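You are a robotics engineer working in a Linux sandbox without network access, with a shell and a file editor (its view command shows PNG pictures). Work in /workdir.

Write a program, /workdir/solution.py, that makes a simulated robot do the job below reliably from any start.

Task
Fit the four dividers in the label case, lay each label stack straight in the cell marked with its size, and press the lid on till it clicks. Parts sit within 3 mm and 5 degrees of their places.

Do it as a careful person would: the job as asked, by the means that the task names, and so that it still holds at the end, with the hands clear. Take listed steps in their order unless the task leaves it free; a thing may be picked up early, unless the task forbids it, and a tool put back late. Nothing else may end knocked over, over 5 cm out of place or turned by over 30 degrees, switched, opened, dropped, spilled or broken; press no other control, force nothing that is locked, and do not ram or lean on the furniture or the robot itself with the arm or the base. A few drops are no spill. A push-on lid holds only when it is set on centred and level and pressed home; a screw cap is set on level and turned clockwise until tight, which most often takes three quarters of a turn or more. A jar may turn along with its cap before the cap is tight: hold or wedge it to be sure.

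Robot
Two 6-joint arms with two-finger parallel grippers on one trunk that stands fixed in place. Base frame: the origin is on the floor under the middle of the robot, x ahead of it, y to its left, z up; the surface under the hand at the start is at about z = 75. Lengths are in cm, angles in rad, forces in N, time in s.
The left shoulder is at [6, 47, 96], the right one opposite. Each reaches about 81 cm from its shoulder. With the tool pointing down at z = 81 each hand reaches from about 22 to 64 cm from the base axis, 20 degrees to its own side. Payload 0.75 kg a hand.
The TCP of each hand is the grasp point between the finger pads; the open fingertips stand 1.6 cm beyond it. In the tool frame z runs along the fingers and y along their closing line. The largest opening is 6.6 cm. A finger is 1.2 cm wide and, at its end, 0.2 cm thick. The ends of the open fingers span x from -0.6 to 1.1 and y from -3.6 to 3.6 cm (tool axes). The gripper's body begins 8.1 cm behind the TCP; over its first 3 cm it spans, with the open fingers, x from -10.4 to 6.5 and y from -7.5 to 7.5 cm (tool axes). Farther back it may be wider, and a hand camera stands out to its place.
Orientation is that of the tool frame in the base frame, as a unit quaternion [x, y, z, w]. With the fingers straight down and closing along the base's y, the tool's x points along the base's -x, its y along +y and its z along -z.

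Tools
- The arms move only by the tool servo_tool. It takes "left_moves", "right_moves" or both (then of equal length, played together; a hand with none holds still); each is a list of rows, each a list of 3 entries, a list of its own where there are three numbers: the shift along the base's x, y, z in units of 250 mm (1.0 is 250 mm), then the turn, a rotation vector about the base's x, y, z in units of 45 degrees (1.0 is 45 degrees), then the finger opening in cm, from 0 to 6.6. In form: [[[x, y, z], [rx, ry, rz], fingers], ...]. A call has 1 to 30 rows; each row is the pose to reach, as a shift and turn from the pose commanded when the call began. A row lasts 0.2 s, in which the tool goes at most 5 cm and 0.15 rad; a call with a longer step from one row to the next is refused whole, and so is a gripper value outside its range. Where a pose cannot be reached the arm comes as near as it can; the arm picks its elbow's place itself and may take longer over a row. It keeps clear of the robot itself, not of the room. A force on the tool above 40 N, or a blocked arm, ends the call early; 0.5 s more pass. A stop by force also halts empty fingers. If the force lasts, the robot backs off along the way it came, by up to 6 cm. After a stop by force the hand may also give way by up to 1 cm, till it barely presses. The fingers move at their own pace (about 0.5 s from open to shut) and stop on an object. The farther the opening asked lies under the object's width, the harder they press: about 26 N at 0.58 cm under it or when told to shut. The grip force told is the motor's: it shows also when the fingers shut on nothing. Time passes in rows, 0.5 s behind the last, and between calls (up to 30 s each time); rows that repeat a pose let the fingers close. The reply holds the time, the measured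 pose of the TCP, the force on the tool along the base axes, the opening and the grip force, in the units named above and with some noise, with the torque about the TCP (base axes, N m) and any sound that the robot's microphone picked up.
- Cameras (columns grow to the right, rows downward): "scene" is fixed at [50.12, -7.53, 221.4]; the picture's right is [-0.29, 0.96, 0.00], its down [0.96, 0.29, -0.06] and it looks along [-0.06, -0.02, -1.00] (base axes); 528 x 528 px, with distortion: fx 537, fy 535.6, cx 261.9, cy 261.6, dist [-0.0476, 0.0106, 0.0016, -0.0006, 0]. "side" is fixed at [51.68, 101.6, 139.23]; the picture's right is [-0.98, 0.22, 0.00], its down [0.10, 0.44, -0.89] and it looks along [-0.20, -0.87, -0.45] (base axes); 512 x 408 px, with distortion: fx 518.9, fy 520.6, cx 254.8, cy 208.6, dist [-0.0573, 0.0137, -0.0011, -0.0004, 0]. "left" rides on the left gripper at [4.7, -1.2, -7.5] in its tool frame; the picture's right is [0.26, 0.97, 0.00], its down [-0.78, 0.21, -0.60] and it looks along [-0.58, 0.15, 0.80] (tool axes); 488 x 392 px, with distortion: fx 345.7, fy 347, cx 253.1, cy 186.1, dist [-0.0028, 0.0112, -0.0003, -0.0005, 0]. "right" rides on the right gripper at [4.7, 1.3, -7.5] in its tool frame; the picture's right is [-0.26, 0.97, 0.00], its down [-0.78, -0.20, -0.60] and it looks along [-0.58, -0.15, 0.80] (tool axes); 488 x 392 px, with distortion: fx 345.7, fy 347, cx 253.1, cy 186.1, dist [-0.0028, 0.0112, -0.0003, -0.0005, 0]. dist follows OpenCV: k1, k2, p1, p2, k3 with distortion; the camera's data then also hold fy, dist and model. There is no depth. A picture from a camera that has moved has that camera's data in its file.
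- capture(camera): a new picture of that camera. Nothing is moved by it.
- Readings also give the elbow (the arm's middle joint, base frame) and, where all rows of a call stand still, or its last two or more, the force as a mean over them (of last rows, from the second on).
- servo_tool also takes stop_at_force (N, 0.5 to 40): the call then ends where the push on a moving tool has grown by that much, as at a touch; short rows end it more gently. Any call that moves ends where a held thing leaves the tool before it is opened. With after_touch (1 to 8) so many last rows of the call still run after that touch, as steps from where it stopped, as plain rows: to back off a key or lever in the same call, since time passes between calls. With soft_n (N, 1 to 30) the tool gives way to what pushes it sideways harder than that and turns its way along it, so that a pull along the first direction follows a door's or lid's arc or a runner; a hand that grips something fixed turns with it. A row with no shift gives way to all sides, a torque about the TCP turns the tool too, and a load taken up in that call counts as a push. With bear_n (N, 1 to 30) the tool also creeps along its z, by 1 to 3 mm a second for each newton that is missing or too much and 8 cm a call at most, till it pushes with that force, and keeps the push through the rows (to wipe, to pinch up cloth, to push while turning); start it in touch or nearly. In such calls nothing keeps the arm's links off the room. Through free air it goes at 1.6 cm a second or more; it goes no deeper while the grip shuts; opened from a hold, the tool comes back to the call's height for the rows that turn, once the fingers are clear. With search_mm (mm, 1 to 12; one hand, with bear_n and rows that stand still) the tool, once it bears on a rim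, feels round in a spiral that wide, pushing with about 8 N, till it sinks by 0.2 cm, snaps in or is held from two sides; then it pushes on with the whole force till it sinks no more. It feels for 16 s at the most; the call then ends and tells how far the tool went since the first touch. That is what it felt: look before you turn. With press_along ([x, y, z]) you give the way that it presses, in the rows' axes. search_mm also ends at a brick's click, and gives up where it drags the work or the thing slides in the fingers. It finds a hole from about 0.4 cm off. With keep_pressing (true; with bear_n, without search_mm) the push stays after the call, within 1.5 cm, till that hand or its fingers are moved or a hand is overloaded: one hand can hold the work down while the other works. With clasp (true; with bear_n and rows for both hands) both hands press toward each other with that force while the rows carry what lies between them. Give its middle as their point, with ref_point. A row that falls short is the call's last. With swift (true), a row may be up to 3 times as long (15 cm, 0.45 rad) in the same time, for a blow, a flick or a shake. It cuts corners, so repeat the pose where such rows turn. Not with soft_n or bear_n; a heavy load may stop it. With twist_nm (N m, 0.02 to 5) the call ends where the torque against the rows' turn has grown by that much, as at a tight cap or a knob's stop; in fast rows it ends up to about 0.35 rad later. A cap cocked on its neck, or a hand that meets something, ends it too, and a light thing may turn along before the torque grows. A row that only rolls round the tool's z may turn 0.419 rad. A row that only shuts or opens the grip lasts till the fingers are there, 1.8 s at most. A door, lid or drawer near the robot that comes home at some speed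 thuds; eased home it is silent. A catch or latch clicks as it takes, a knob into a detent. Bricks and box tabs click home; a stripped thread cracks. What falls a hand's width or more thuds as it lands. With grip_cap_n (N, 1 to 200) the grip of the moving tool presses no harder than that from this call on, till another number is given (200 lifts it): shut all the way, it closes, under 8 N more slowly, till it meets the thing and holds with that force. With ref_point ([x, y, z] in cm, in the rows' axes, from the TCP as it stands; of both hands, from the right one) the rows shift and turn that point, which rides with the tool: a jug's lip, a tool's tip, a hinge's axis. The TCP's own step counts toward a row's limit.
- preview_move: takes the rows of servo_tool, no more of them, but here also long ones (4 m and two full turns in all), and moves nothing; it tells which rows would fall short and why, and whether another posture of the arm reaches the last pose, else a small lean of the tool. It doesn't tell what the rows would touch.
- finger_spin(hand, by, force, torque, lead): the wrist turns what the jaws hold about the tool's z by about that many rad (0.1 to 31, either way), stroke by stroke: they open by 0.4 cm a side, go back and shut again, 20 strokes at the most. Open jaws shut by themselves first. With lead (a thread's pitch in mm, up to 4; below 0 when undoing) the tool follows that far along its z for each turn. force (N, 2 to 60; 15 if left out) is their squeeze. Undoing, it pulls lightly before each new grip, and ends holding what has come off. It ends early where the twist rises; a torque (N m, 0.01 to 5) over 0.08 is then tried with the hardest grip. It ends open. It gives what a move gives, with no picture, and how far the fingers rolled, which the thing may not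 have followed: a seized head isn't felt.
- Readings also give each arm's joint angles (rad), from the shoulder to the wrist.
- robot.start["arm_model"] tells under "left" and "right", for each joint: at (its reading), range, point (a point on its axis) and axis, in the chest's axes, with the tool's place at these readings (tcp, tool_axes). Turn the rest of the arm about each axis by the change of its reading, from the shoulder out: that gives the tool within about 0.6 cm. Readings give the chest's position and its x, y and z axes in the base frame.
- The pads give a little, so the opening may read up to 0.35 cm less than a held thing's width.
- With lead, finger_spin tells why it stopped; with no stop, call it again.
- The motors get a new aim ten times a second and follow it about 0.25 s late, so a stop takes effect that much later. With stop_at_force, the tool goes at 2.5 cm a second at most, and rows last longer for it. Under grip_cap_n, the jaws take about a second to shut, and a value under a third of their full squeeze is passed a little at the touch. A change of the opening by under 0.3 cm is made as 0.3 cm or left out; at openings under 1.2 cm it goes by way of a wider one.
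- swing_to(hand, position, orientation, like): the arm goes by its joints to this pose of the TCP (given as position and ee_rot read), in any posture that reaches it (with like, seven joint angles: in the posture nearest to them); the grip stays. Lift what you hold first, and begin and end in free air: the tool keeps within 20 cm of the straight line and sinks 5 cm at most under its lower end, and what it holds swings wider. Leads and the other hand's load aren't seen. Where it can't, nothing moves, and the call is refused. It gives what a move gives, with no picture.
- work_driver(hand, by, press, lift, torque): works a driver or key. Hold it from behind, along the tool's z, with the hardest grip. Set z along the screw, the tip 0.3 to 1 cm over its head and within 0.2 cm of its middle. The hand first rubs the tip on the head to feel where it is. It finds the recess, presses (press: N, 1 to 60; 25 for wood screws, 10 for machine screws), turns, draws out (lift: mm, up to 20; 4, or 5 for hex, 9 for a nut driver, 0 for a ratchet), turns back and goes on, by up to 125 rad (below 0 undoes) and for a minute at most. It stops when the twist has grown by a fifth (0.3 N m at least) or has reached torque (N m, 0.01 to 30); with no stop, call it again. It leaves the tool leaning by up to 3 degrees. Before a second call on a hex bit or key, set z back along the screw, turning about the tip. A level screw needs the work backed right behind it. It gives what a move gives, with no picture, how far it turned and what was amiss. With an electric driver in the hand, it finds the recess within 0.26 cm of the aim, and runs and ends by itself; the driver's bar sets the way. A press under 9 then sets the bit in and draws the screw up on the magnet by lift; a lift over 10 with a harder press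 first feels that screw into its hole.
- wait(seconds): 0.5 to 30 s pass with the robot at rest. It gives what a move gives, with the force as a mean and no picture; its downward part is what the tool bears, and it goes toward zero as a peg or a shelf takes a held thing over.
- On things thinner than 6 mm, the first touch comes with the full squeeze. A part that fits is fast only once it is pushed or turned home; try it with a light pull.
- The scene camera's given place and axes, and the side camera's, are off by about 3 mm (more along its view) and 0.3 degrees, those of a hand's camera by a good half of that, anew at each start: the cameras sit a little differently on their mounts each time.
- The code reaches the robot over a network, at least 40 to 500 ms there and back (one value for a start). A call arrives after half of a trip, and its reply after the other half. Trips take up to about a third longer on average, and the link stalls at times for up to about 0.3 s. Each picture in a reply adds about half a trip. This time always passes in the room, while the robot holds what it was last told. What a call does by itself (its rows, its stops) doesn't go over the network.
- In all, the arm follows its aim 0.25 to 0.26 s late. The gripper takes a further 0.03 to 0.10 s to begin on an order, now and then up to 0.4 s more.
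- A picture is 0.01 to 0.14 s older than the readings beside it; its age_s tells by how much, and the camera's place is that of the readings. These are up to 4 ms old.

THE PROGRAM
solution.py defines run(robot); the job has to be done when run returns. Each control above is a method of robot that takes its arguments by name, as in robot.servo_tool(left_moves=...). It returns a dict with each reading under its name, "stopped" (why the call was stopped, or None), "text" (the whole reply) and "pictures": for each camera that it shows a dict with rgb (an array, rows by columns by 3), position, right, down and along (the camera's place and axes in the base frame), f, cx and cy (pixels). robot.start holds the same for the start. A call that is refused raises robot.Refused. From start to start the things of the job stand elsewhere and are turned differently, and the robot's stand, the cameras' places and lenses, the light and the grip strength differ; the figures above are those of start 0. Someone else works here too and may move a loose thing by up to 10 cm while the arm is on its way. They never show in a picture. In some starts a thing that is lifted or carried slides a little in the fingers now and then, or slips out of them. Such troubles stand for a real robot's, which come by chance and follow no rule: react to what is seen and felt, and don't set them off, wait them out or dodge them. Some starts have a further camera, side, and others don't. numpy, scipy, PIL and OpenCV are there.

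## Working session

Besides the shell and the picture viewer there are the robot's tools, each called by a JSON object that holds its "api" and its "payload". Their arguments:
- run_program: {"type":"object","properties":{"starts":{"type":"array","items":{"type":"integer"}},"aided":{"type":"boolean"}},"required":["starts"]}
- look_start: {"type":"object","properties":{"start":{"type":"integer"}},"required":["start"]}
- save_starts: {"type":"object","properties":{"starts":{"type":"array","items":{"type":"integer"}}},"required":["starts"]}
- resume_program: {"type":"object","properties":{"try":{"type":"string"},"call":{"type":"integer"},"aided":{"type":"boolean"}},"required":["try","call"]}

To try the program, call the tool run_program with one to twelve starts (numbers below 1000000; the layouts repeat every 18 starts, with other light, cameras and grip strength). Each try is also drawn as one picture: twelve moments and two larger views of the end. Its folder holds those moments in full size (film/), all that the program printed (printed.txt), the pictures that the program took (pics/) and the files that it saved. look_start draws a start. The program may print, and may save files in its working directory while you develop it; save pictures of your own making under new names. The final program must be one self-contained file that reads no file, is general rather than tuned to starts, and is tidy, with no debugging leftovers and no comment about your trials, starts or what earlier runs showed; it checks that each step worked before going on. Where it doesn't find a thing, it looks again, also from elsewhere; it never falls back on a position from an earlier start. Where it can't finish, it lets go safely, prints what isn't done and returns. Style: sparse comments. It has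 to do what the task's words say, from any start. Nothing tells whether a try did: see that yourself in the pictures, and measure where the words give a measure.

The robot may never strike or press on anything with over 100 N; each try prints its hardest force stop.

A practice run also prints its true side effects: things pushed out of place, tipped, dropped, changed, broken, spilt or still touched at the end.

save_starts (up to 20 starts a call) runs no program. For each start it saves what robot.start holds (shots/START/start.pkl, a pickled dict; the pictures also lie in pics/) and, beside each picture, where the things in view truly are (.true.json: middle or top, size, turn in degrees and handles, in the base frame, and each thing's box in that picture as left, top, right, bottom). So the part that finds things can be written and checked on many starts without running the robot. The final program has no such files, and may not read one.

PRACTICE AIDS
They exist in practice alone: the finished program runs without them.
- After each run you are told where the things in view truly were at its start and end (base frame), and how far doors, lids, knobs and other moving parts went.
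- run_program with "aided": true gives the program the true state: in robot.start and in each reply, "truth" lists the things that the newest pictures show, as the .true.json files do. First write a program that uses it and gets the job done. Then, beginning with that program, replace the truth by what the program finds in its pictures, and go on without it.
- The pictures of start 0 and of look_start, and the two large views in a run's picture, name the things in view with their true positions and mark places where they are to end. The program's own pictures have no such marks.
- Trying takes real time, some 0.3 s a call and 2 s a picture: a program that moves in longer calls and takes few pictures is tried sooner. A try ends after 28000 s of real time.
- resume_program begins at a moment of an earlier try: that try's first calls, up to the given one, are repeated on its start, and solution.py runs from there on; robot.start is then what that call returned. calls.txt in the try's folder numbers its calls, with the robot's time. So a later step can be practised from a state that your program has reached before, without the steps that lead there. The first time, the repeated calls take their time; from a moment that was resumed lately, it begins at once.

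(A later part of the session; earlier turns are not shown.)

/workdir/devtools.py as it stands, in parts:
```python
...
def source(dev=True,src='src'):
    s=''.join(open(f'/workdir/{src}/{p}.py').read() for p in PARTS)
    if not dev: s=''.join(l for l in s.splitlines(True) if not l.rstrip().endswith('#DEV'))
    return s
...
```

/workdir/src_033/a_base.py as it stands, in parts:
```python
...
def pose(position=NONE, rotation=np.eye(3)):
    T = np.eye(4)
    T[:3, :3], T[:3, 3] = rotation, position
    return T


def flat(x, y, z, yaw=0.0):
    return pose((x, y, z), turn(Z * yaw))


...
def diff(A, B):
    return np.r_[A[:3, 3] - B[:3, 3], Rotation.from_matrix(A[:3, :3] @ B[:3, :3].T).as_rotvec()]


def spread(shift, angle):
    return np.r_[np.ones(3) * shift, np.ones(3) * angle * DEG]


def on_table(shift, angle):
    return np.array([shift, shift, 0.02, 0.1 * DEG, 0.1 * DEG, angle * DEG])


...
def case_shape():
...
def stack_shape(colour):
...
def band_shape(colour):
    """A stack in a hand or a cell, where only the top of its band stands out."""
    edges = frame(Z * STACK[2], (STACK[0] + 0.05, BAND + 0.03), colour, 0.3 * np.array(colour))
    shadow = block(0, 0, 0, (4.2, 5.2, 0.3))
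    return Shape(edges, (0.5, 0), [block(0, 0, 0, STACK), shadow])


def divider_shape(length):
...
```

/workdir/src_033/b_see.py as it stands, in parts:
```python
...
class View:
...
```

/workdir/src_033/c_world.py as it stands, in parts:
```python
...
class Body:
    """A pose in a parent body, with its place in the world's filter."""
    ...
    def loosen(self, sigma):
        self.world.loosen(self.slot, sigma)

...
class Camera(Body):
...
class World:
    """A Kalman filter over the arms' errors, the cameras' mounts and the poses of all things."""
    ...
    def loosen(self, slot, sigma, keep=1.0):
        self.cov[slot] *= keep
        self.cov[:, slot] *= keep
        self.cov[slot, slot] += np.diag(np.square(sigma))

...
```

```bash
cd /workdir && cat src/b_see.py
```

```text
# ---------------------------------------------------------------- pictures

HUE = np.eye(3) - 1 / 3  # takes the lightness out of a colour, and with it the shadows


def sample(image, uv):
    grid = uv.reshape(len(uv), -1, 2).astype(np.float32)
    values = cv2.remap(image, grid, None, cv2.INTER_LINEAR, borderMode=cv2.BORDER_REPLICATE)
    return values.reshape(uv.shape[:-1] + image.shape[2:])


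def tone(rgb):
    return np.log(np.asarray(rgb, np.float32) + 20)


def channels(rgb):
    """Lightness and two axes of hue."""
    return tone(rgb) @ np.float32([[0.33, 1, 0.55], [0.33, -1, 0.55], [0.33, 0, -1.1]])


def brightness(rgb):
    return tone(rgb).max(-1)


def unit(v):
    return v / (np.linalg.norm(v, axis=-1, keepdims=True) + 1e-9)


def white_balance(pixels):
    """Gains that make the commonest hue among these pixels grey."""
    pixels = pixels[(pixels.min(1) > 3) & (pixels.max(1) < 235)]
    pixels = pixels[::len(pixels) // 3000 + 1]
    hues = np.log(pixels) @ HUE
    near = (np.linalg.norm(hues[:, None] - hues[::10], axis=2) < 0.1) * pixels.mean(1, keepdims=True)
    return np.exp(-np.average(hues, 0, near[:, near.sum(0).argmax()])).astype(np.float32)


def balanced(raw, gains):
    """A channel that was cut off is taken to be as bright as the brightest."""
    rgb, cut = raw * gains, np.clip((raw - 235) / 15, 0, 1)
    return np.minimum(rgb + cut * (rgb.max(-1, keepdims=True) - rgb), 255)


class View:
    def __init__(self, picture, camera):
        self.camera, self.rgb = camera, balanced(picture['rgb'].astype(np.float32), camera.gains)
        self.focal = np.array([picture['f'], picture.get('fy', picture['f'])])
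        self.centre, self.dist = np.array([picture['cx'], picture['cy']]), picture.get('dist', np.zeros(5))
        self.sharp = cv2.GaussianBlur(self.rgb, (0, 0), 0.6)
        self.soft = tone(cv2.GaussianBlur(self.rgb, (0, 0), 1.2))
        self.mask = np.zeros(self.rgb.shape[:2], np.uint8)

    def project(self, points):
        p = apply(inv(self.camera.pose), points)
        x, y = np.moveaxis(p[..., :2] / np.maximum(p[..., 2:], 0.5), -1, 0)
        r = np.minimum(x * x + y * y, 2)
        k1, k2, p1, p2, k3 = self.dist
        gain = 1 + r * (k1 + r * (k2 + r * k3))
        bent = [x * gain + 2 * p1 * x * y + p2 * (r + 2 * x * x), y * gain + p1 * (r + 2 * y * y) + 2 * p2 * x * y]
        return np.stack(bent, -1) * self.focal + self.centre

    def cover(self, T, hulls):
        for hull in hulls:
            points = apply(T, hull)
            if apply(inv(self.camera.pose), points)[:, 2].max() > 1:
                corners = cv2.convexHull(np.round(self.project(points)).astype(np.int32))
                cv2.fillConvexPoly(self.mask, corners, 1)
                cv2.polylines(self.mask, [corners], True, 1, 6)

    def free(self, uv):
        height, width = self.mask.shape
        u, v = np.moveaxis(np.round(uv).astype(int), -1, 0)
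        inside = (u >= 2) & (u < width - 2) & (v >= 2) & (v < height - 2)
        return inside & (self.mask[np.clip(v, 0, height - 1), np.clip(u, 0, width - 1)] == 0)

    def find_edges(self, uv, normal, contrast, reach):
        """Offset along the normal, and trust, of the nearest step in colour of the expected kind."""
        s = np.arange(-reach - 1.5, reach + 1.6, 0.5)
        across = np.array([-1.5, 0, 1.5])[:, None] * (normal[:, ::-1] * (-1, 1))[:, None, None]
        points = uv[:, None, None] + s[:, None, None] * normal[:, None, None] + across
        hue = contrast @ HUE
        kinds = np.stack([unit(contrast), unit(hue) * (np.linalg.norm(hue, axis=1, keepdims=True) > 40)], 2)
        level = sample(self.sharp, points).mean(2) @ kinds
        slope = (level[:, 2:] - level[:, :-2]).max(2) * self.free(points[:, 1:-1, 1])
        before, here, after, s = slope[:, :-2], slope[:, 1:-1], slope[:, 2:], s[2:-2]
        merit = (here >= before) * (here > after) * np.sqrt(np.maximum(here, 0)) * np.exp(-0.6 * (s / reach) ** 2)
        best = np.arange(len(uv)), merit.argmax(1)
        a, b, c = before[best], here[best], after[best]
        offset = s[best[1]] + 0.5 * np.clip(0.5 * (a - c) / np.minimum(a - 2 * b + c, -1e-6), -1, 1)
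        return offset, (merit[best] > 0) * np.clip((b - 2.5) / 8, 0, 1)

    def match(self, uv, normal, contrast, weight, reach):
        """Scores and shifts at which the edges lie best on the picture."""
        line = np.arange(-reach, reach + 1, 2)
        shifts = np.stack(np.meshgrid(line, line), -1).reshape(-1, 2)
        at = uv[:, None] + shifts
        step = sample(self.soft, at + 2 * normal[:, None]) - sample(self.soft, at - 2 * normal[:, None])
        merit = 0
        for got, wanted, least in ((step, contrast, 0), (step @ HUE, contrast @ HUE, 0.25)):
            size = np.linalg.norm(wanted, axis=1, keepdims=True)
            along = np.maximum((got * unit(wanted)[:, None]).sum(2), 0) * (size > least)
            alike = along / (np.linalg.norm(got, axis=2) + 0.03)
            merit = np.maximum(merit, np.minimum(along / (0.5 * size + 1e-6), 1) * alike ** 4)
        score = weight @ (merit * self.free(at)) * (1 - 0.15 * (shifts ** 2).sum(1) / reach ** 2)
        peak = score == cv2.dilate(score.reshape(len(line), -1), np.ones((5, 5))).ravel()
        return [(score[k], shifts[k]) for k in np.argsort(-score * peak)[:3] if peak[k]]


class Plan:
    """A picture from above as a map of the table at one height."""
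    ORIGIN, EXTENT, SCALE = np.array([15.0, -85.0]), (62, 140), 4

    def __init__(self, view, height):
        x, y = np.indices(np.multiply(self.EXTENT, self.SCALE)) / self.SCALE + self.ORIGIN[:, None, None]
        self.xy = np.stack([x, y], -1)
        uv = view.project(np.stack([x, y, np.full_like(x, height)], -1))
        self.rgb, self.shown = sample(view.sharp, uv), view.free(uv)

    def scores(self, sketch, yaws, look=channels):
        """For each place, how well the sketch fits there and at which yaw."""
        half = np.max([(abs(x) + w / 2, abs(y) + h / 2) for x, y, w, h, _ in sketch], 0)
        rows, cols = np.int32(half * self.SCALE)
        grid = np.moveaxis(np.mgrid[-rows:rows + 1, -cols:cols + 1], 0, -1) / self.SCALE
        padded = cv2.copyMakeBorder(look(self.rgb), rows, rows, cols, cols, cv2.BORDER_REPLICATE)
        scores = []
        for yaw in yaws:
            local = grid @ turn(Z * yaw)[:2, :2]
            image = np.ones(grid.shape[:2] + (3,)) * sketch[0][4]
            for x, y, w, h, colour in sketch:
                inside = np.clip((np.array([w, h]) / 2 - abs(local - (x, y))) * self.SCALE + 0.5, 0, 1)
                image += inside.prod(2)[..., None] * (colour - image)
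            pattern = look(cv2.GaussianBlur(image, (0, 0), 0.9))
            scores.append(cv2.matchTemplate(padded, pattern, cv2.TM_CCOEFF_NORMED))
        return np.max(scores, 0) * self.shown, np.asarray(yaws)[np.argmax(scores, 0)]

    def plain(self, size):
        """Where the ground is pale and not strongly coloured."""
        mean = cv2.blur(self.rgb, (size * self.SCALE,) * 2)
        return (mean.min(2) > 0.6 * mean.max(2)) & (mean.mean(2) > 0.5 * np.percentile(self.rgb.mean(2), 97))

    def hue(self):
        return cv2.blur(channels(self.rgb), (9, 7))[..., 1:]

    def banded(self):
        """Where a patch between dark ends is brighter or more coloured than the ground."""
        light = brightness(self.rgb)
        patch = cv2.blur(cv2.morphologyEx(light, cv2.MORPH_CLOSE, np.ones((4, 4))), (7, 7))
        dark = cv2.erode(cv2.blur(light, (1, 7)), np.ones((3, 5)))
        ends = np.max([np.roll(dark, 8 * s, 1) for s in SIGNS], 0)
        ground = cv2.dilate(cv2.medianBlur(np.uint8(self.rgb[..., 1]), 33), np.ones((25, 25)))
        ground = tone(np.maximum(ground, 0.45 * np.percentile(self.rgb, 98)))
        colour = np.linalg.norm(self.hue(), axis=2)
        return np.clip((patch - ends) / 0.4, 0, 1) * np.clip((patch - ground + colour - 0.05) / 0.25, 0, 1)

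    def likeness(self, places, colours):
        """How near the hue at each place is to each colour, which glare may pale."""
        got = self.hue()[tuple(np.int32((places - self.ORIGIN) * self.SCALE).T)]
        full = channels(colours)[:, None, 1:]
        strength = np.minimum(np.maximum((got * unit(full)).sum(2), 0.16), 1.1 * np.linalg.norm(full, axis=2))
        miss = np.linalg.norm(got - strength[..., None] * unit(full), axis=2)
        return 1 / (1 + (miss / (0.08 + 0.12 * strength)) ** 3)

    def inside(self, T, size):
        return (abs((self.xy - T[:2, 3]) @ T[:2, :2]) < size[:2] / 2).all(2)

    def best(self, score, yaw):
        at = np.unravel_index(score.argmax(), score.shape)
        return score[at], self.xy[at], yaw[at]

    def peaks(self, score, yaw, count, apart):
        for _ in range(count):
            peak = self.best(score, yaw)
            score = score * (np.linalg.norm(self.xy - peak[1], axis=2) > apart)
            yield peak
```

```bash
cd /workdir && cat src/c_world.py; cat runs/033_start4009/printed.txt; ls runs/033_start4009 runs/033_start4009/pics | head -30
```

```text
# ---------------------------------------------------------------- what is where

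class Body:
    """A pose in a parent body, with its place in the world's filter."""

    def __init__(self, world, name, shapes=(), size=NONE, parent=None, local=None):
        self.world, self.name, self.shapes, self.parent, self.local = world, name, shapes, parent, local
        self.size, self.length, self.width = np.array(size), max(size[:2]), min(size[:2])
        self.slot, self.play, self.source = world.enter(self), on_table(0.7, 3), None

    @property
    def pose(self):
        return self.parent.pose @ self.local if self.parent else self.local

    @property
    def loose(self):
        return self.parent in (None, self.world.table)

    @property
    def shape(self):
        """A second shape tells how the thing looks in a hand or in the case."""
        return self.shapes[0 if self.loose else -1]

    def across(self, grasp):
        """Its size along the closing line of a tool at `grasp` in its frame."""
        return self.size[abs(grasp[:2, 1]).argmax()]

    def put(self, T, sigma, parent=None):
        self.parent = parent or self.world.table
        self.local = inv(self.parent.pose) @ T
        self.world.loosen(self.slot, sigma, keep=0)

    def loosen(self, sigma):
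        self.world.loosen(self.slot, sigma)

    def nudge(self, x):
        if self.local is not None:
            self.local = self.local @ twist(x[self.slot])

    def motions(self):
        """For each part of the state that moves the body: slot, centre of turning and the twist it causes."""
        T = self.pose
        return [(self.slot, T[:3, 3], np.kron(np.eye(2), T[:3, :3]))] + (self.parent.motions() if self.parent else [])


class Camera(Body):
    def __init__(self, world, parent, mount):
        super().__init__(world, 'camera', parent=parent, local=mount)
        self.gains = np.ones(3, np.float32)

    def balance(self, picture, grey=()):
        """Takes out the colour cast, going by the grey hulls on the parent or else by the whole picture."""
        view = View(picture, self)
        view.cover(self.parent.pose, grey)
        self.gains = white_balance(view.sharp[view.mask == view.mask.max()])


class Sighting:
    """The edge points of some bodies that a view should show."""

    def __init__(self, view, bodies, solids):
        eye, parts = view.camera.pose, []
        for k, body in enumerate(bodies):
            shape, T = body.shape, body.pose
            to_eye = unit(apply(inv(T), eye[:3, 3]) - shape.point)
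            shown = ((to_eye * shape.seen).sum(1) > 0.02) | ~shape.seen.any(1)
            shown &= ((to_eye * shape.unseen).sum(1) < 0.02) | ~shape.unseen.any(1)
            points = apply(T, shape.point)
            uv, depth = view.project(points), apply(inv(eye), points)[:, 2]
            step = 0.02 * view.focal[0] / np.maximum(depth, 1)
            along, out = (view.project(apply(T, shape.point + 0.02 * d)) - uv for d in (shape.along, shape.out))
            normal = unit(along)[:, ::-1] * (-1, 1)
            side = (out * normal).sum(1)
            shown &= (depth > 2) & view.free(uv) & (np.linalg.norm(along, axis=1) > 0.2 * step) & (abs(side) > 0.1 * step)
            shown[shown] = ~self.hidden(eye[:3, 3], points[shown], solids)
            columns = (np.full(len(uv), k), shape.point, uv, uv - 10 * out, normal * np.sign(side)[:, None],
                       shape.inner, shape.outer, shape.weight)
            parts.append([column[shown] for column in columns])
        self.bodies = bodies
        self.owner, self.point, self.uv, self.inside, self.normal, self.inner, self.outer, self.weight = map(np.concatenate, zip(*parts))
        self.contrast = tone(self.outer) - tone(self.inner)

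    @staticmethod
    def hidden(eye, points, solids):
        hit, distance = np.zeros(len(points), bool), np.linalg.norm(points - eye, axis=1)
        for T, size in solids:
            start = apply(inv(T), eye)
            ray = apply(inv(T), points) - start + 1e-9
            a, b = (-size / 2 - start) / ray, (size / 2 - start) / ray
            enter, leave = np.minimum(a, b).max(1), np.maximum(a, b).min(1)
            hit |= ((np.minimum(leave, 1) - enter) * distance > 0.08) & (leave > 0)
        return hit

    def shares(self, good):
        """The share of good points: in all, in the worst direction and on the worst body."""
        spans = [(self.normal.T * self.weight * part) @ self.normal + 0.1 * np.eye(2) for part in (1, good)]
        wanted, found = (np.bincount(self.owner, self.weight * part) + 2 for part in (1, good))
        worst = np.linalg.eigvals(np.linalg.solve(*spans)).real.min()
        return np.average(good, weights=self.weight), worst, min(found / wanted)

    def right_hues(self, view):
        """The share of the coloured edges that have their colour inside."""
        rgb = sample(view.sharp, self.inside)
        want, got = channels(self.inner)[:, 1:], channels(rgb)[:, 1:]
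        strength = (want ** 2).sum(1)
        bleached = np.minimum(rgb.max(1), self.inner.max(1)) > 215
        gain = np.clip((got * want).sum(1) / (strength + 1e-6), 0.3 * ~bleached, 1.2)
        right = np.linalg.norm(got - gain[:, None] * want, axis=1) < 0.28
        coloured = (strength > 0.1) | (self.inner.min(1) > 225)
        return right[coloured].mean() if coloured.sum() > 8 else 1.0

    def points(self):
        poses = np.array([body.pose for body in self.bodies])[self.owner]
        return np.einsum('nij,nj->ni', poses[:, :3, :3], self.point) + poses[:, :3, 3]

    def jacobian(self, view, direction, size):
        """How the points move in the picture, along `direction`, with the state."""
        points = self.points()
        uv = view.project(points)
        slope = np.stack([((view.project(points + 1e-3 * e) - uv) * direction).sum(1) / 1e-3 for e in (X, Y, Z)], 1)
        H = np.zeros((len(points), size))
        for body, share in [(view.camera, -np.ones(len(uv)))] + [(b, self.owner == k) for k, b in enumerate(self.bodies)]:
            for slot, centre, motion in body.motions():
                H[:, slot] += share[:, None] * (np.c_[slope, np.cross(points - centre, slope)] @ motion)
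        return uv, H


class World:
    """A Kalman filter over the arms' errors, the cameras' mounts and the poses of all things."""

    def __init__(self):
        self.members, self.cov = [], np.zeros((0, 0))
        self.table = Body(self, 'table', local=pose())  # carries the scene camera's error
        self.table.loosen(np.array([0.7, 0.7, 0, 0, 0, 0.3 * DEG]))

    def enter(self, member):
        if member not in self.members:
            self.members.append(member)
        self.cov = np.pad(self.cov, (0, 6))
        return slice(len(self.cov) - 6, len(self.cov))

    def loosen(self, slot, sigma, keep=1.0):
        self.cov[slot] *= keep
        self.cov[:, slot] *= keep
        self.cov[slot, slot] += np.diag(np.square(sigma))

    def nudge(self, x):
        for member in self.members:
            member.nudge(x)

    def solids(self):
        return [(body.pose @ pose(centre), size) for body in self.members
                if isinstance(body, Body) and body.shapes and body.local is not None for centre, size in body.shape.boxes]

    def search(self, view, seen):
        """Guesses at where the edge points lie in the picture, within what is known of their places; the best first."""
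        few = np.linspace(0, len(seen.uv) - 1, min(len(seen.uv), 150)).astype(int)
        points, weight = seen.points(), seen.weight[few]
        middle, arm = points.mean(0), seen.uv - seen.uv.mean(0)
        H = np.stack([seen.jacobian(view, e, len(self.cov))[1] for e in np.eye(2)], 1)
        shift, radius = H.mean(0), np.sqrt((arm ** 2).sum(1).mean())
        reach = 2 * int(np.clip(1.5 * np.sqrt(np.linalg.eigvalsh(shift @ self.cov @ shift.T)[1]) + 2, 2, 40))

        def steps(flow):
            slope = np.einsum('ni,nik->k', flow, H) / (arm ** 2).sum()
            count = int(min(2.5 * np.sqrt(slope @ self.cov @ slope), 0.3) * radius / 3 + 0.5)
            return 3 / radius * np.arange(-count, count + 1)

        def trials(angles, zooms):
            for angle, zoom in itertools.product(angles, zooms):
                uv = view.project((1 + zoom) * (points - middle) @ turn(Z * angle).T + middle)
                for score, offset in view.match(uv[few], seen.normal[few], seen.contrast[few], weight, reach):
                    yield score, angle, uv + offset

        guesses = sorted(trials(steps(arm[:, ::-1] * (-1, 1)), [0]), key=lambda guess: -guess[0])
        guesses = sorted([*trials([guesses[0][1]], steps(arm)), *guesses], key=lambda guess: -guess[0])
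        distinct = []
        for score, _, uv in guesses:
            if score >= 0.6 * guesses[0][0] and all(np.linalg.norm(uv - other, axis=1).mean() > 6 for other in distinct):
                distinct.append(uv)
        return distinct[:4]

    def refine(self, view, seen, found):
        """Fits the edges from a guess. Gives the merit, the correction and the covariance, and leaves the state as it was."""
        before, size = [dict(vars(member)) for member in self.members], len(self.cov)
        x = np.zeros(size)

        def restore():
            for member, state in zip(self.members, before):
                vars(member).update(state)

        def solve(H, miss, weight):
            gain = np.eye(size) + (H.T * weight) @ H @ self.cov
            pull = np.linalg.solve(gain, (H.T * weight) @ (miss + H @ x))
            x[:] = self.cov @ pull
            restore()
            self.nudge(x)
            return gain, x @ pull

        for _ in range(2):
            (uv, across), (_, down) = (seen.jacobian(view, e, size) for e in np.eye(2))
            solve(np.r_[across, down], (found - uv).T.ravel(), 1 / len(uv))
        for reach in (6, 4, 2.5, 2):
            seen = Sighting(view, seen.bodies, self.solids())
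            if len(seen.uv) < 12:
                restore()
                return 0, x, None
            offset, trust = view.find_edges(seen.uv, seen.normal, seen.outer - seen.inner, reach)
            found = seen.uv + offset[:, None] * seen.normal
            for _ in range(3):
                uv, H = seen.jacobian(view, seen.normal, size)
                miss = ((found - uv) * seen.normal).sum(1)
                gain, surprise = solve(H, miss, trust / (1 + (3.5 * miss / reach) ** 2) ** 2)
        shares = seen.shares((abs(miss) < 1.2) & (trust > 0.1))
        hues = seen.right_hues(view)
        sound = np.greater_equal(shares, (*seen.bodies[0].shape.least, 0.28)).all() and surprise < 80 and hues > 0.45
        DEV.fit(locals())  #DEV
        restore()
        return sound * shares[0] * hues * (1 - surprise / 200), x, self.cov @ np.linalg.inv(gain)

    def fit(self, view, *bodies):
        """Corrects the state by the bodies' edges in the view, allowing for a push or a slide since they were last seen."""
        seen, best = Sighting(view, bodies, self.solids()), (0, None, None)
        if len(seen.uv) < 12:
            return False
        for play, odds in ((0.07, 1), (1, 0.7)):
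            if best[0] < 0.9 * odds:
                for body in bodies:
                    body.loosen(play * body.play)
                for found in self.search(view, seen):
                    merit, x, cov = self.refine(view, seen, found)
                    best = max(best, (odds * merit, x, cov), key=lambda result: result[0])
                    if merit > 0.8:
                        break
        merit, x, cov = best
        if merit:
            self.nudge(x)
            self.cov = (cov + cov.T) / 2
        return merit > 0


# ---------------------------------------------------------------- arms

DOWN = np.diag([-1.0, 1.0, -1.0])
TIP = np.array([0.3, 0, 1.75])
UPPER_ARM, FOREARM, HAND = np.array([5.97, 0, 29.98]), 30.0, 19.95
REACH, NEAR = 58.3, 38.5
HOUSING = [(-10.4, 0, -8.1), (0, -7.5, -8.1), (0, 7.5, -8.1)]
TRUNK = (83, 83.5, 92, 98), (22, 17.7, 14.7, 0)  # heights, and how far ahead the housing has to stay there


def hand(tip, heading, tilt, lean=0.0):
    """Tool pose with the fingertips at `tip` and the wrist leaning by `tilt` toward `heading` and by `lean` to its left."""
    R = turn(Z * heading * DEG) @ turn(-X * lean * DEG) @ turn(Y * tilt * DEG) @ DOWN
    return pose(tip - R @ TIP, R)


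class Arm:
    """Moves the true tool, as the filter knows it, and makes up for the joints' dead bands."""
    DEAD_BAND = np.array([3.0, 14.0, 6.5, 2.0, 3.0, 2.0]) / 1000
    COMPLIANCE = 4.5e-5
    WOBBLE = spread(0.07, 0.25)

    def __init__(self, robot, world, name):
        self.robot, self.world, self.name, self.side = robot, world, name, 1 if name == 'left' else -1
        self.shoulder = np.array([6.0, 47.0 * self.side, 96.0])
        self.offset, self.wobble, self.slack = np.zeros((3, 6))
        self.offset_slot, self.wobble_slot = world.enter(self), world.enter(self)
        world.loosen(self.offset_slot, np.array([1.2, 1.0, 1.2, 3.0, 1.5, 2.5]) * DEG)
        world.loosen(self.wobble_slot, self.WOBBLE)
        along = unit(np.array([-0.5765, 0.1533 * self.side, 0.8025]))
        right = unit(np.cross(along, Z))
        mount = pose((4.7, -1.25 * self.side, -7.5), np.c_[right, np.cross(along, right), along])
        self.camera = Camera(world, self, mount)
        self.camera.loosen(spread(0.17, 0.15))
        self.fingers, self.fingers_seen = Body(world, 'fingers', parent=self, local=pose()), 0
        self.fingers.play = np.zeros(6)
        self.read(robot.start)
        self.camera.balance(robot.start['pictures'][name], finger_hulls(self.gap))
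        self.aim, self.opening, self.load = self.forward(self.q)[0], 6.6, None

    def forward(self, q):
        """Tool pose and Jacobian at these joint angles."""
        R, p, axes = np.eye(3), self.shoulder, []
        roll = -self.side * Z
        for angle, axis, link in zip(q, (roll, Y, Y, roll, Y, roll), (NONE, UPPER_ARM, FOREARM * Z, NONE, NONE, HAND * Z)):
            axes.append((p, R @ axis))
            R = R @ cv2.Rodrigues(axis * angle)[0]
            p = p + R @ link
        at, axis = np.swapaxes(axes, 0, 1)
        return pose(p, R), np.c_[np.cross(axis, p - at), axis].T

    def joints(self, T):
        """Joint angles for a tool pose, elbow up."""
        x, y, z = apply(T, -HAND * Z) - self.shoulder
        upper, span = np.linalg.norm(UPPER_ARM), np.linalg.norm((x, y, z))
        bend = np.arccos(np.clip((span ** 2 - upper ** 2 - FOREARM ** 2) / (2 * upper * FOREARM), -1, 1))
        pitch = np.arctan2(np.hypot(x, y), z) - np.arctan2(FOREARM * np.sin(bend), upper + FOREARM * np.cos(bend))
        bearing, kink = np.arctan2(y, x), np.arctan2(UPPER_ARM[0], UPPER_ARM[2])
        wrist = (turn(Z * bearing) @ turn(Y * (pitch + bend))).T @ T[:3, :3]
        a, b, c = Rotation.from_matrix(wrist).as_euler('ZYZ')
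        return np.array([-self.side * bearing, pitch - kink, bend + kink, -self.side * a, b, -self.side * c])

    def stretch(self, T):
        """Distance of the wrist from the shoulder."""
        return np.linalg.norm(apply(T, -HAND * Z) - self.shoulder)

    def reaches(self, T, margin=0.0):
        q, (x, _, z) = self.joints(T) - self.offset, apply(T, HOUSING).T
        if self.stretch(T) > REACH - margin or (x < np.interp(z - 0.3 * margin, *TRUNK) + margin).any():
            return False
        return q[1] < 1.15 and 0.25 < q[4] < 2.1 and abs(q[5]) < 2.95 - 0.05 * margin

    def within_reach(self, T):
        """T, drawn toward the shoulder as far as need be."""
        toward = unit((self.shoulder - apply(T, -HAND * Z)) * (1, 1, 0))
        return pose(toward * 1.03 * max(0, self.stretch(T) - REACH + 0.3)) @ T

    def read(self, reply):
        told = pose(reply[self.name + '_position'], Rotation.from_quat(reply[self.name + '_ee_rot']).as_matrix())
        self.q = self.joints(told)
        self.gap, self.force = reply[self.name + '_finger_gap'], np.array(reply[self.name + '_force'])
        self.nudge(np.zeros(len(self.world.cov)))

    def nudge(self, x):
        self.offset, self.wobble = self.offset + x[self.offset_slot], self.wobble + x[self.wobble_slot]
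        T, self.jacobian = self.forward(self.q + self.offset)
        self.pose = shifted(T, self.wobble)

    def motions(self):
        return [(self.offset_slot, self.pose[:3, 3], self.jacobian), (self.wobble_slot, self.pose[:3, 3], np.eye(6))]

    def plan(self, targets, pace):
        """Poses to command on the way through the targets: straight over short ways, by the joints over long ones."""
        way = diff(targets[-1], self.pose)
        keep = np.exp(-np.linalg.norm(way[:3]) / 10 - np.linalg.norm(way[3:]) / 0.4)
        self.world.loosen(self.wobble_slot, self.WOBBLE * np.sqrt(1.03 - keep ** 2), keep)
        self.wobble = self.wobble * keep
        path = [self.q + self.offset]
        for target in targets:
            first, last = path[-1], self.joints(shifted(target, -self.wobble))
            start = self.forward(first)[0]
            way = diff(self.forward(last)[0], start)
            angle = max(np.linalg.norm(way[3:]), abs(last - first)[5] - abs(last - first)[3])
            count = int(1.2 * max(np.linalg.norm(way[:3]) / pace, angle / min(0.135, pace / 8))) + 1
            straight = np.linalg.norm(way[:2]) < 6 and angle < 0.5
            for f in np.interp(np.arange(1, count + 1) / count, (0, 0.7, 1), (0, 0.84, 1)):
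                path.append(self.joints(shifted(start, way * f)) if straight else first + (last - first) * f)
        aims = [self.aim]
        for before, after in zip(path, path[1:]):
            slack, self.slack = self.slack, np.clip(self.slack + (after - before) / 0.001, -1, 1)
            reverses = pace < 2.5 and (self.DEAD_BAND * abs(self.slack - slack)).max() > 0.01
            for q in (before, after) if reverses else (after,):
                way = diff(self.forward(q - self.offset + self.DEAD_BAND * self.slack)[0], aims[-1])
                count = int(max(np.linalg.norm(way[:3]) / 4.95, np.linalg.norm(way[3:]) / 0.149)) + 1
                aims += [shifted(aims[-1], way * (k + 1) / count) for k in range(count)]
        return aims[1:]

    def harder(self, force):
        """The command that makes the tool, where it is, press down harder by this force."""
        return self.forward(self.joints(self.aim) - self.COMPLIANCE * force * self.jacobian[2])[0]

    def swivel(self, way):
        """The command that shifts the tool sideways and turns it about the upright by the wrist alone."""
        step = np.r_[NONE, np.linalg.solve(self.jacobian[[0, 1, 5], 3:], way[[0, 1, 5]])]
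        slack, self.slack = self.slack, np.clip(self.slack + step / 0.001, -1, 1)
        return self.forward(self.joints(self.aim) + step + self.DEAD_BAND * (self.slack - slack))[0]

    def row(self, aim):
        way = diff(aim, self.aim)
        return [list(way[:3] / 25), list(way[3:] / (np.pi / 4)), self.opening]

    def anchor(self, gain):
        """In free air, the arm's rest shows where its command lies."""
        self.aim = shifted(self.aim, gain * diff(self.forward(self.q + self.DEAD_BAND * self.slack)[0], self.aim))
S: it lies askew
runs/033_start4009:
calls.txt
film
film.png
pics
printed.txt
solution.py

runs/033_start4009/pics:
000_left.json
000_left.png
000_right.json
000_right.png
000_scene.json
000_scene.png
000_side.json
000_side.png
004_scene.json
004_scene.png
008_right.json
008_right.png
009_left.json
009_left.png
014_right.json
014_right.png
015_left.json
015_left.png
020_scene.json
020_scene.png
024_right.json
```

```bash
cd /workdir && ls runs/033_start4009/pics/*.png | wc -l; ls runs/033_start4009/pics/*.png | tail -75 | xargs -n1 basename | tr '\n' ' '; cat runs/033_start4009/pics/024_right.json; echo; grep -n "^c[0-9]* ==" runs/034_start4009/log.txt; grep -n "^case" runs/034_start4009/log.txt; cat devtools.py | head -80
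```

```text
103
143_right.png 146_right.png 151_right.png 171_right.png 173_right.png 181_right.png 186_right.png 189_right.png 193_right.png 196_right.png 215_left.png 217_left.png 223_left.png 227_left.png 238_left.png 240_left.png 242_left.png 249_left.png 252_left.png 265_left.png 268_scene.png 270_right.png 272_right.png 279_right.png 282_right.png 292_right.png 294_left.png 296_left.png 303_left.png 305_left.png 316_left.png 318_left.png 321_left.png 327_left.png 330_left.png 340_left.png 342_left.png 344_left.png 350_left.png 355_right.png 358_right.png 364_right.png 367_right.png 379_right.png 381_left.png 383_left.png 389_left.png 394_right.png 396_right.png 403_right.png 406_right.png 412_right.png 414_left.png 416_left.png 423_left.png 428_right.png 430_right.png 438_right.png 440_right.png 451_right.png 453_left.png 455_left.png 461_left.png 464_left.png 472_left.png 474_left.png 476_left.png 483_left.png 486_left.png 495_left.png 497_right.png 499_right.png 505_left.png 507_left.png 509_left.png {"position": [37.87, -36.45, 94.87], "right": [-0.998, -0.0606, 0.017], "down": [-0.0364, 0.7748, 0.6311], "along": [-0.0514, 0.6292, -0.7755], "f": 345.7, "cx": 253.1, "cy": 186.1, "fy": 347.0, "dist": [-0.0028, 0.0112, -0.0003, -0.0005, 0], "model": "radial", "age_s": 0.037}
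4:c3 == case 0
41:c15 == long divider 0
96:c58 == long divider 0
147:c97 == short divider 0
197:c137 == short divider 0
248:c178 == XL 0
280:c199 == S 0
315:c225 == S 1
356:c251 == 5XL 0
387:c273 == 6XL 0
417:c293 == XXXL 0
465:c331 == L 0
516:c368 == M 0
557:c388 == 4XL 0
588:c412 == XXL 0
620:c432 == lid 0
3:case 0.82 [37.75 -6.75] -6.0
318:case 0.8 [40. -6.] -9.0
import numpy as np, cv2, pickle, os, time, gzip
np.set_printoptions(precision=2,suppress=True,linewidth=200)
PARTS=['a_base','b_see','c_world','d_job','e_steps']
def source(dev=True,src='src'):
    s=''.join(open(f'/workdir/{src}/{p}.py').read() for p in PARTS)
    if not dev: s=''.join(l for l in s.splitlines(True) if not l.rstrip().endswith('#DEV'))
    return s
class Dev:
    def __init__(s,out='fits',draw=True): s.n=0; s.k=0; s.out=out; s.draw=draw; s.ns=None; s.quiet=False; s.pic=0; os.makedirs(out,exist_ok=True)
    def say(s,*a): print(*[f'c{s.rob.n}']*(a[0]=='=='),*[np.round(x,2) if isinstance(x,(float,np.floating,np.ndarray)) else x for x in a],flush=True)
    def save(s,job):
        class P(pickle.Pickler):
            def persistent_id(_,o): return 'robot' if o is job.robot else None
        if isinstance(s.rob,Recorder): P(open(f'job{s.rob.n}.pkl','wb')).dump(job)
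    def true(s,job,thing,label,place=None):
        ns=s.ns; tr=s.rob.last.get('truth'); tr=tr.get('things') if isinstance(tr,dict) else tr; out=[]
        if place is not None: out+=[job.misfit(thing,place)/ns['spread'](1,1)]
        if tr:
            name='label stack' if thing in job.stacks else 'case lid' if thing is job.lid else 'label case' if thing is job.case else thing.name
            c=[t for t in tr if t['name']==name]; k=[t for t in tr if t['name']=='label case']
            if c:
                t=min(c,key=lambda t:np.linalg.norm(t['centre']-thing.pose[:3,3]-[0,0,1]))
                if place is None: out+=['true-est',np.array(t['centre'][:2])-thing.pose[:2,3]]
                elif k:
                    C=ns['flat'](*k[0]['centre'][:2],75,np.radians(k[0]['yaw']+90))@place; T=ns['flat'](*t['centre'][:2],t['foot_top_z'][0],np.radians(t['yaw']+90*('divider' not in name)))
                    d=ns['inv'](C)@T; out+=['true',d[:3,3],int(round((np.degrees(ns['yaw_of'](d))+90)%180-90)),t['tilt']]
        s.say(' '*2*(label!='placed')+label,*out)
    def peek(s,job,thing,label,place=None):
        if getattr(s,'peeking',False): s.rob.capture(camera='scene'); s.true(job,thing,label,place)
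    def trouble(s,job,thing):
        if isinstance(s.rob,Recorder): s.say('  (trouble at call',s.rob.n,')')
    def restore(s,path):
        class U(pickle.Unpickler):
            def persistent_load(_,o): return s.rob
        return U(open(path,'rb')).load()
    def move(s,L):
        ns=s.ns; r=s.reply
        if s.quiet and not r['stopped']: return
        for arm,t in L['ways'].items():
            e=ns['diff'](arm.pose,t[-1]) if t else np.zeros(6)
            print(f"  t{r['time']:.0f} c{s.rob.n} {arm.name[0]} n{len(L['aims'][arm])}",np.round(arm.pose[:3,3],1),'err',np.round(e[:3]*10,1),np.round(e[3:]*57.3,1),'F',np.round(arm.force),'g',arm.gap,(r['stopped'] or '')[:110],' '.join(x for x in r['text'].split('\n') if any(w in x.lower() for w in ('sound','click','thud','heard'))),flush=True)
    def fit(s,L):
        view,seen=L['view'],L['seen']; good=(abs(L['miss'])<1.2)&(L['trust']>.1); hue=seen.right_hues(view); ok=L['sound'] if 'sound' in L else not(L['share']<L['least'] or L['surprise']>80 or hue<.45); sh=L.get('shares') or (L['share'],0)
        s.n+=1; names='+'.join(b.name[:5] for b in seen.bodies) if len(seen.bodies)<4 else f"{seen.bodies[0].name[:5]}+{len(seen.bodies)-1}"
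        rms=np.sqrt(np.mean(L['miss'][good]**2)) if good.any() else 9
        print(f"  fit{s.n} {view.camera.parent.name[0]} {names} n{len(good)} share {sh[0]:.2f} {sh[1]:.2f} rms {rms:.2f} sur {L['surprise']:.0f} hue {hue:.2f}",'' if ok else 'FAIL',flush=True)
        if s.draw:
            z=2; im=cv2.resize(((view.rgb/255)**.8*255).astype(np.uint8)[:,:,::-1],None,fx=z,fy=z,interpolation=cv2.INTER_CUBIC).copy()
            cv2.drawContours(im,cv2.findContours(cv2.resize(view.mask,None,fx=z,fy=z),cv2.RETR_LIST,cv2.CHAIN_APPROX_SIMPLE)[0],-1,(160,90,0),1)
            for u,g in zip(view.project(seen.points()),good): cv2.circle(im,tuple(np.round(((u+.5)*z-.5)*8).astype(int)),12,(0,255,0) if g else (0,0,255),-1,cv2.LINE_AA,3)
            cv2.imwrite(f'{s.out}/{s.n:03d}.jpg',im,[cv2.IMWRITE_JPEG_QUALITY,88])
class Recorder:
    def __init__(s,robot):
        s.robot=robot; s.start=robot.start; s.Refused=robot.Refused; s.f=open('tape.pkl','wb'); s.n=0; s.last=robot.start; s.put('start',{},robot.start)
    def put(s,name,kw,r):
        r=dict(r); r['pictures']={c:dict(p,rgb=cv2.imencode('.png',p['rgb'])[1]) for c,p in r.get('pictures',{}).items()}
        pickle.dump((name,kw,r),s.f); s.f.flush()
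    def __getattr__(s,name):
        def call(**kw):
            r=getattr(s.robot,name)(**kw); s.n+=1; s.last=r; s.put(name,kw,r); return r
        return call
def tape(path):
    out=[]
    with open(path+'/tape.pkl','rb') as f:
        while True:
            try: name,kw,r=pickle.load(f)
            except Exception: return out
            for p in r['pictures'].values(): p['rgb']=cv2.imdecode(p['rgb'],1)
            out.append((name,kw,r))
class End(BaseException): pass
class Replay:
    class Refused(Exception): pass
    def __init__(s,path): s.t=tape(path); s.start=s.last=s.t[0][2]; s.n=0
    def __getattr__(s,name):
        def call(**kw):
            if s.n+1>=len(s.t): raise End('tape end')
            n,k,r=s.t[s.n+1]
            if n!=name or k.get('camera')!=kw.get('camera'): raise End(f'diverged at {s.n+1}: {name} {kw.get("camera")} vs {n} {k.get("camera")}')
            s.n+=1; s.last=r; return r
        return call
```

```bash
cd /workdir && python - <<'E'
import cv2,numpy as np
ns=['181_right','186_right','189_right','193_right','196_right','215_left','217_left','223_left','227_left','238_left','249_left','252_left','265_left','268_scene','282_right','292_right']
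ims=[]
for n in ns:
    im=cv2.resize(cv2.imread(f'runs/033_start4009/pics/{n}.png'),(400,320)); cv2.putText(im,n,(5,20),0,.6,(0,255,255),2); ims.append(im)
cv2.imwrite('m1.png',np.vstack([np.hstack(ims[i:i+4]) for i in range(0,16,4)]))
E
```

```text
(no output)
```

View /workdir/m1.png

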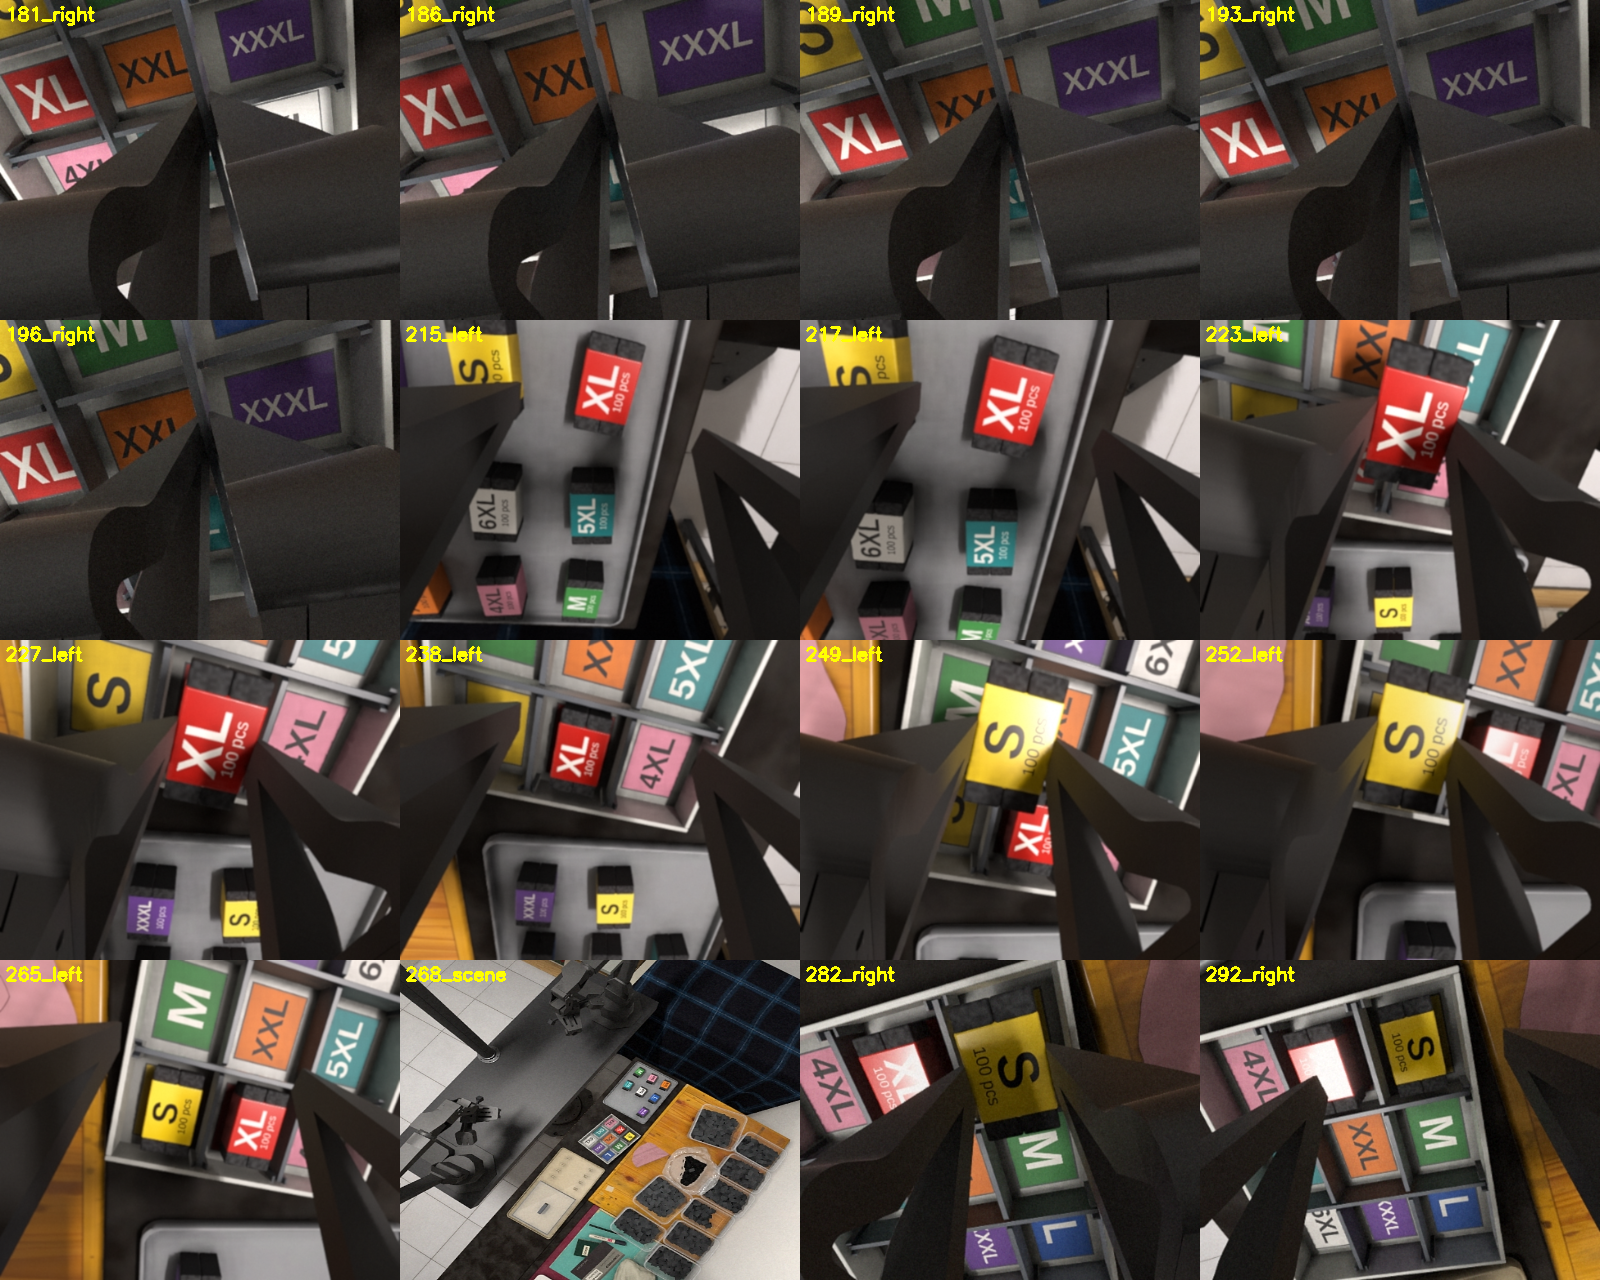

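```bash
cd /workdir && cat > t78.py <<'E'
import sys,json,glob,os,cv2,numpy as np,devtools
np.set_printoptions(precision=2,suppress=True,linewidth=200)
ns={}; exec(devtools.source(dev=False),ns); globals().update(ns)
run,first,name=sys.argv[1],int(sys.argv[2]),sys.argv[3]; cx,cy,cyaw=map(float,sys.argv[4:7])
def load(p):
    d=json.load(open(p[:-4]+'.json')); d['rgb']=cv2.imread(p)[:,:,::-1]; return d
for p in sorted(glob.glob(f'runs/{run}/pics/*.png')):
    b=os.path.basename(p)
    if int(b[:3])<first or 'scene' in b: continue
    pic=load(p); best=None
    w=World(); cam=Camera(w,w.table,pose(pic['position'],np.c_[pic['right'],pic['down'],pic['along']])); cam.loosen(spread(.6,2))
    case=Body(w,'case',[case_shape()],(WALL,CASE[1])); case.put(flat(cx,cy,TABLE,cyaw*DEG),on_table(.5,2))
    for k,(L,x,y,a) in enumerate([(LONG,2.55,0,90),(LONG,-2.55,0,90),(SHORT,0,3.05,0),(SHORT,0,-3.05,0)]):
        Body(w,'d',[divider_shape(L)],(L,THICK)).put(case.pose@flat(x,y,CASE_FLOOR,a*DEG),spread(.02,.1),case)
    st=Body(w,name,[stack_shape(SIZES[name][0]),band_shape(SIZES[name][0])],STACK); cell=flat(*PITCH*SIZES[name][1],CASE_FLOOR)
    st.put(case.pose@cell,on_table(.2,2),case)
    v=View(pic,cam)
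    if w.fit(v,case) and w.fit(v,st): print(b,diff(st.local,cell)/spread(1,1))
E
export OMP_NUM_THREADS=1; timeout 550 python t78.py 033_start4009 238 XL 40 -6 -9
```

```text
238_left.png [-0.07 -0.15  0.01  0.01 -0.    0.09]
265_left.png [-0.16 -0.17 -0.    0.   -0.01  0.17]
270_right.png [ 0.29 -0.19 -0.    0.    0.    1.24]
292_right.png [ 0.91 -0.18 -0.    0.    0.    2.47]
```

```bash
cd /workdir && cat wrapper.py ed.py; cat exp_full.py; ls runs/034_start4009 | head -30; ls runs/032_start3041
```

```text
import sys; sys.path.insert(0,'/workdir')
import devtools, contextlib, traceback
def run(robot):
    rob=devtools.Recorder(robot); ns=devtools.load(rob); e={}
    with open('log.txt','w') as f, contextlib.redirect_stdout(f):
        try:
            exec(open('/workdir/exp.py').read(),e); e['main'](ns,rob)
        except Exception: traceback.print_exc(file=f)
A,B,C,D,E=['src/%s.py'%p for p in ('a_base','b_see','c_world','d_job','e_steps')]
def sub(f,a,b):
    s=open(f).read(); assert s.count(a)==1,(f,a,s.count(a)); open(f,'w').write(s.replace(a,b))
def between(f,a,b,new):
    s=open(f).read(); i=s.index(a); j=s.index(b,i); open(f,'w').write(s[:i]+new+s[j:])
def main(ns,robot):
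    ns['run'](robot); robot.capture(camera='scene')
calls.txt
film
film.png
fits
job137.pkl
job15.pkl
job178.pkl
job199.pkl
job225.pkl
job251.pkl
job273.pkl
job293.pkl
job3.pkl
job331.pkl
job368.pkl
job388.pkl
job412.pkl
job432.pkl
job58.pkl
job97.pkl
log.txt
pics
printed.txt
solution.py
tape.pkl
calls.txt
film
film.png
fits
job100.pkl
job142.pkl
job15.pkl
job182.pkl
job202.pkl
job224.pkl
job244.pkl
job263.pkl
job285.pkl
job3.pkl
job306.pkl
job328.pkl
job349.pkl
job385.pkl
job418.pkl
job58.pkl
log.txt
pics
printed.txt
solution.py
tape.pkl
```

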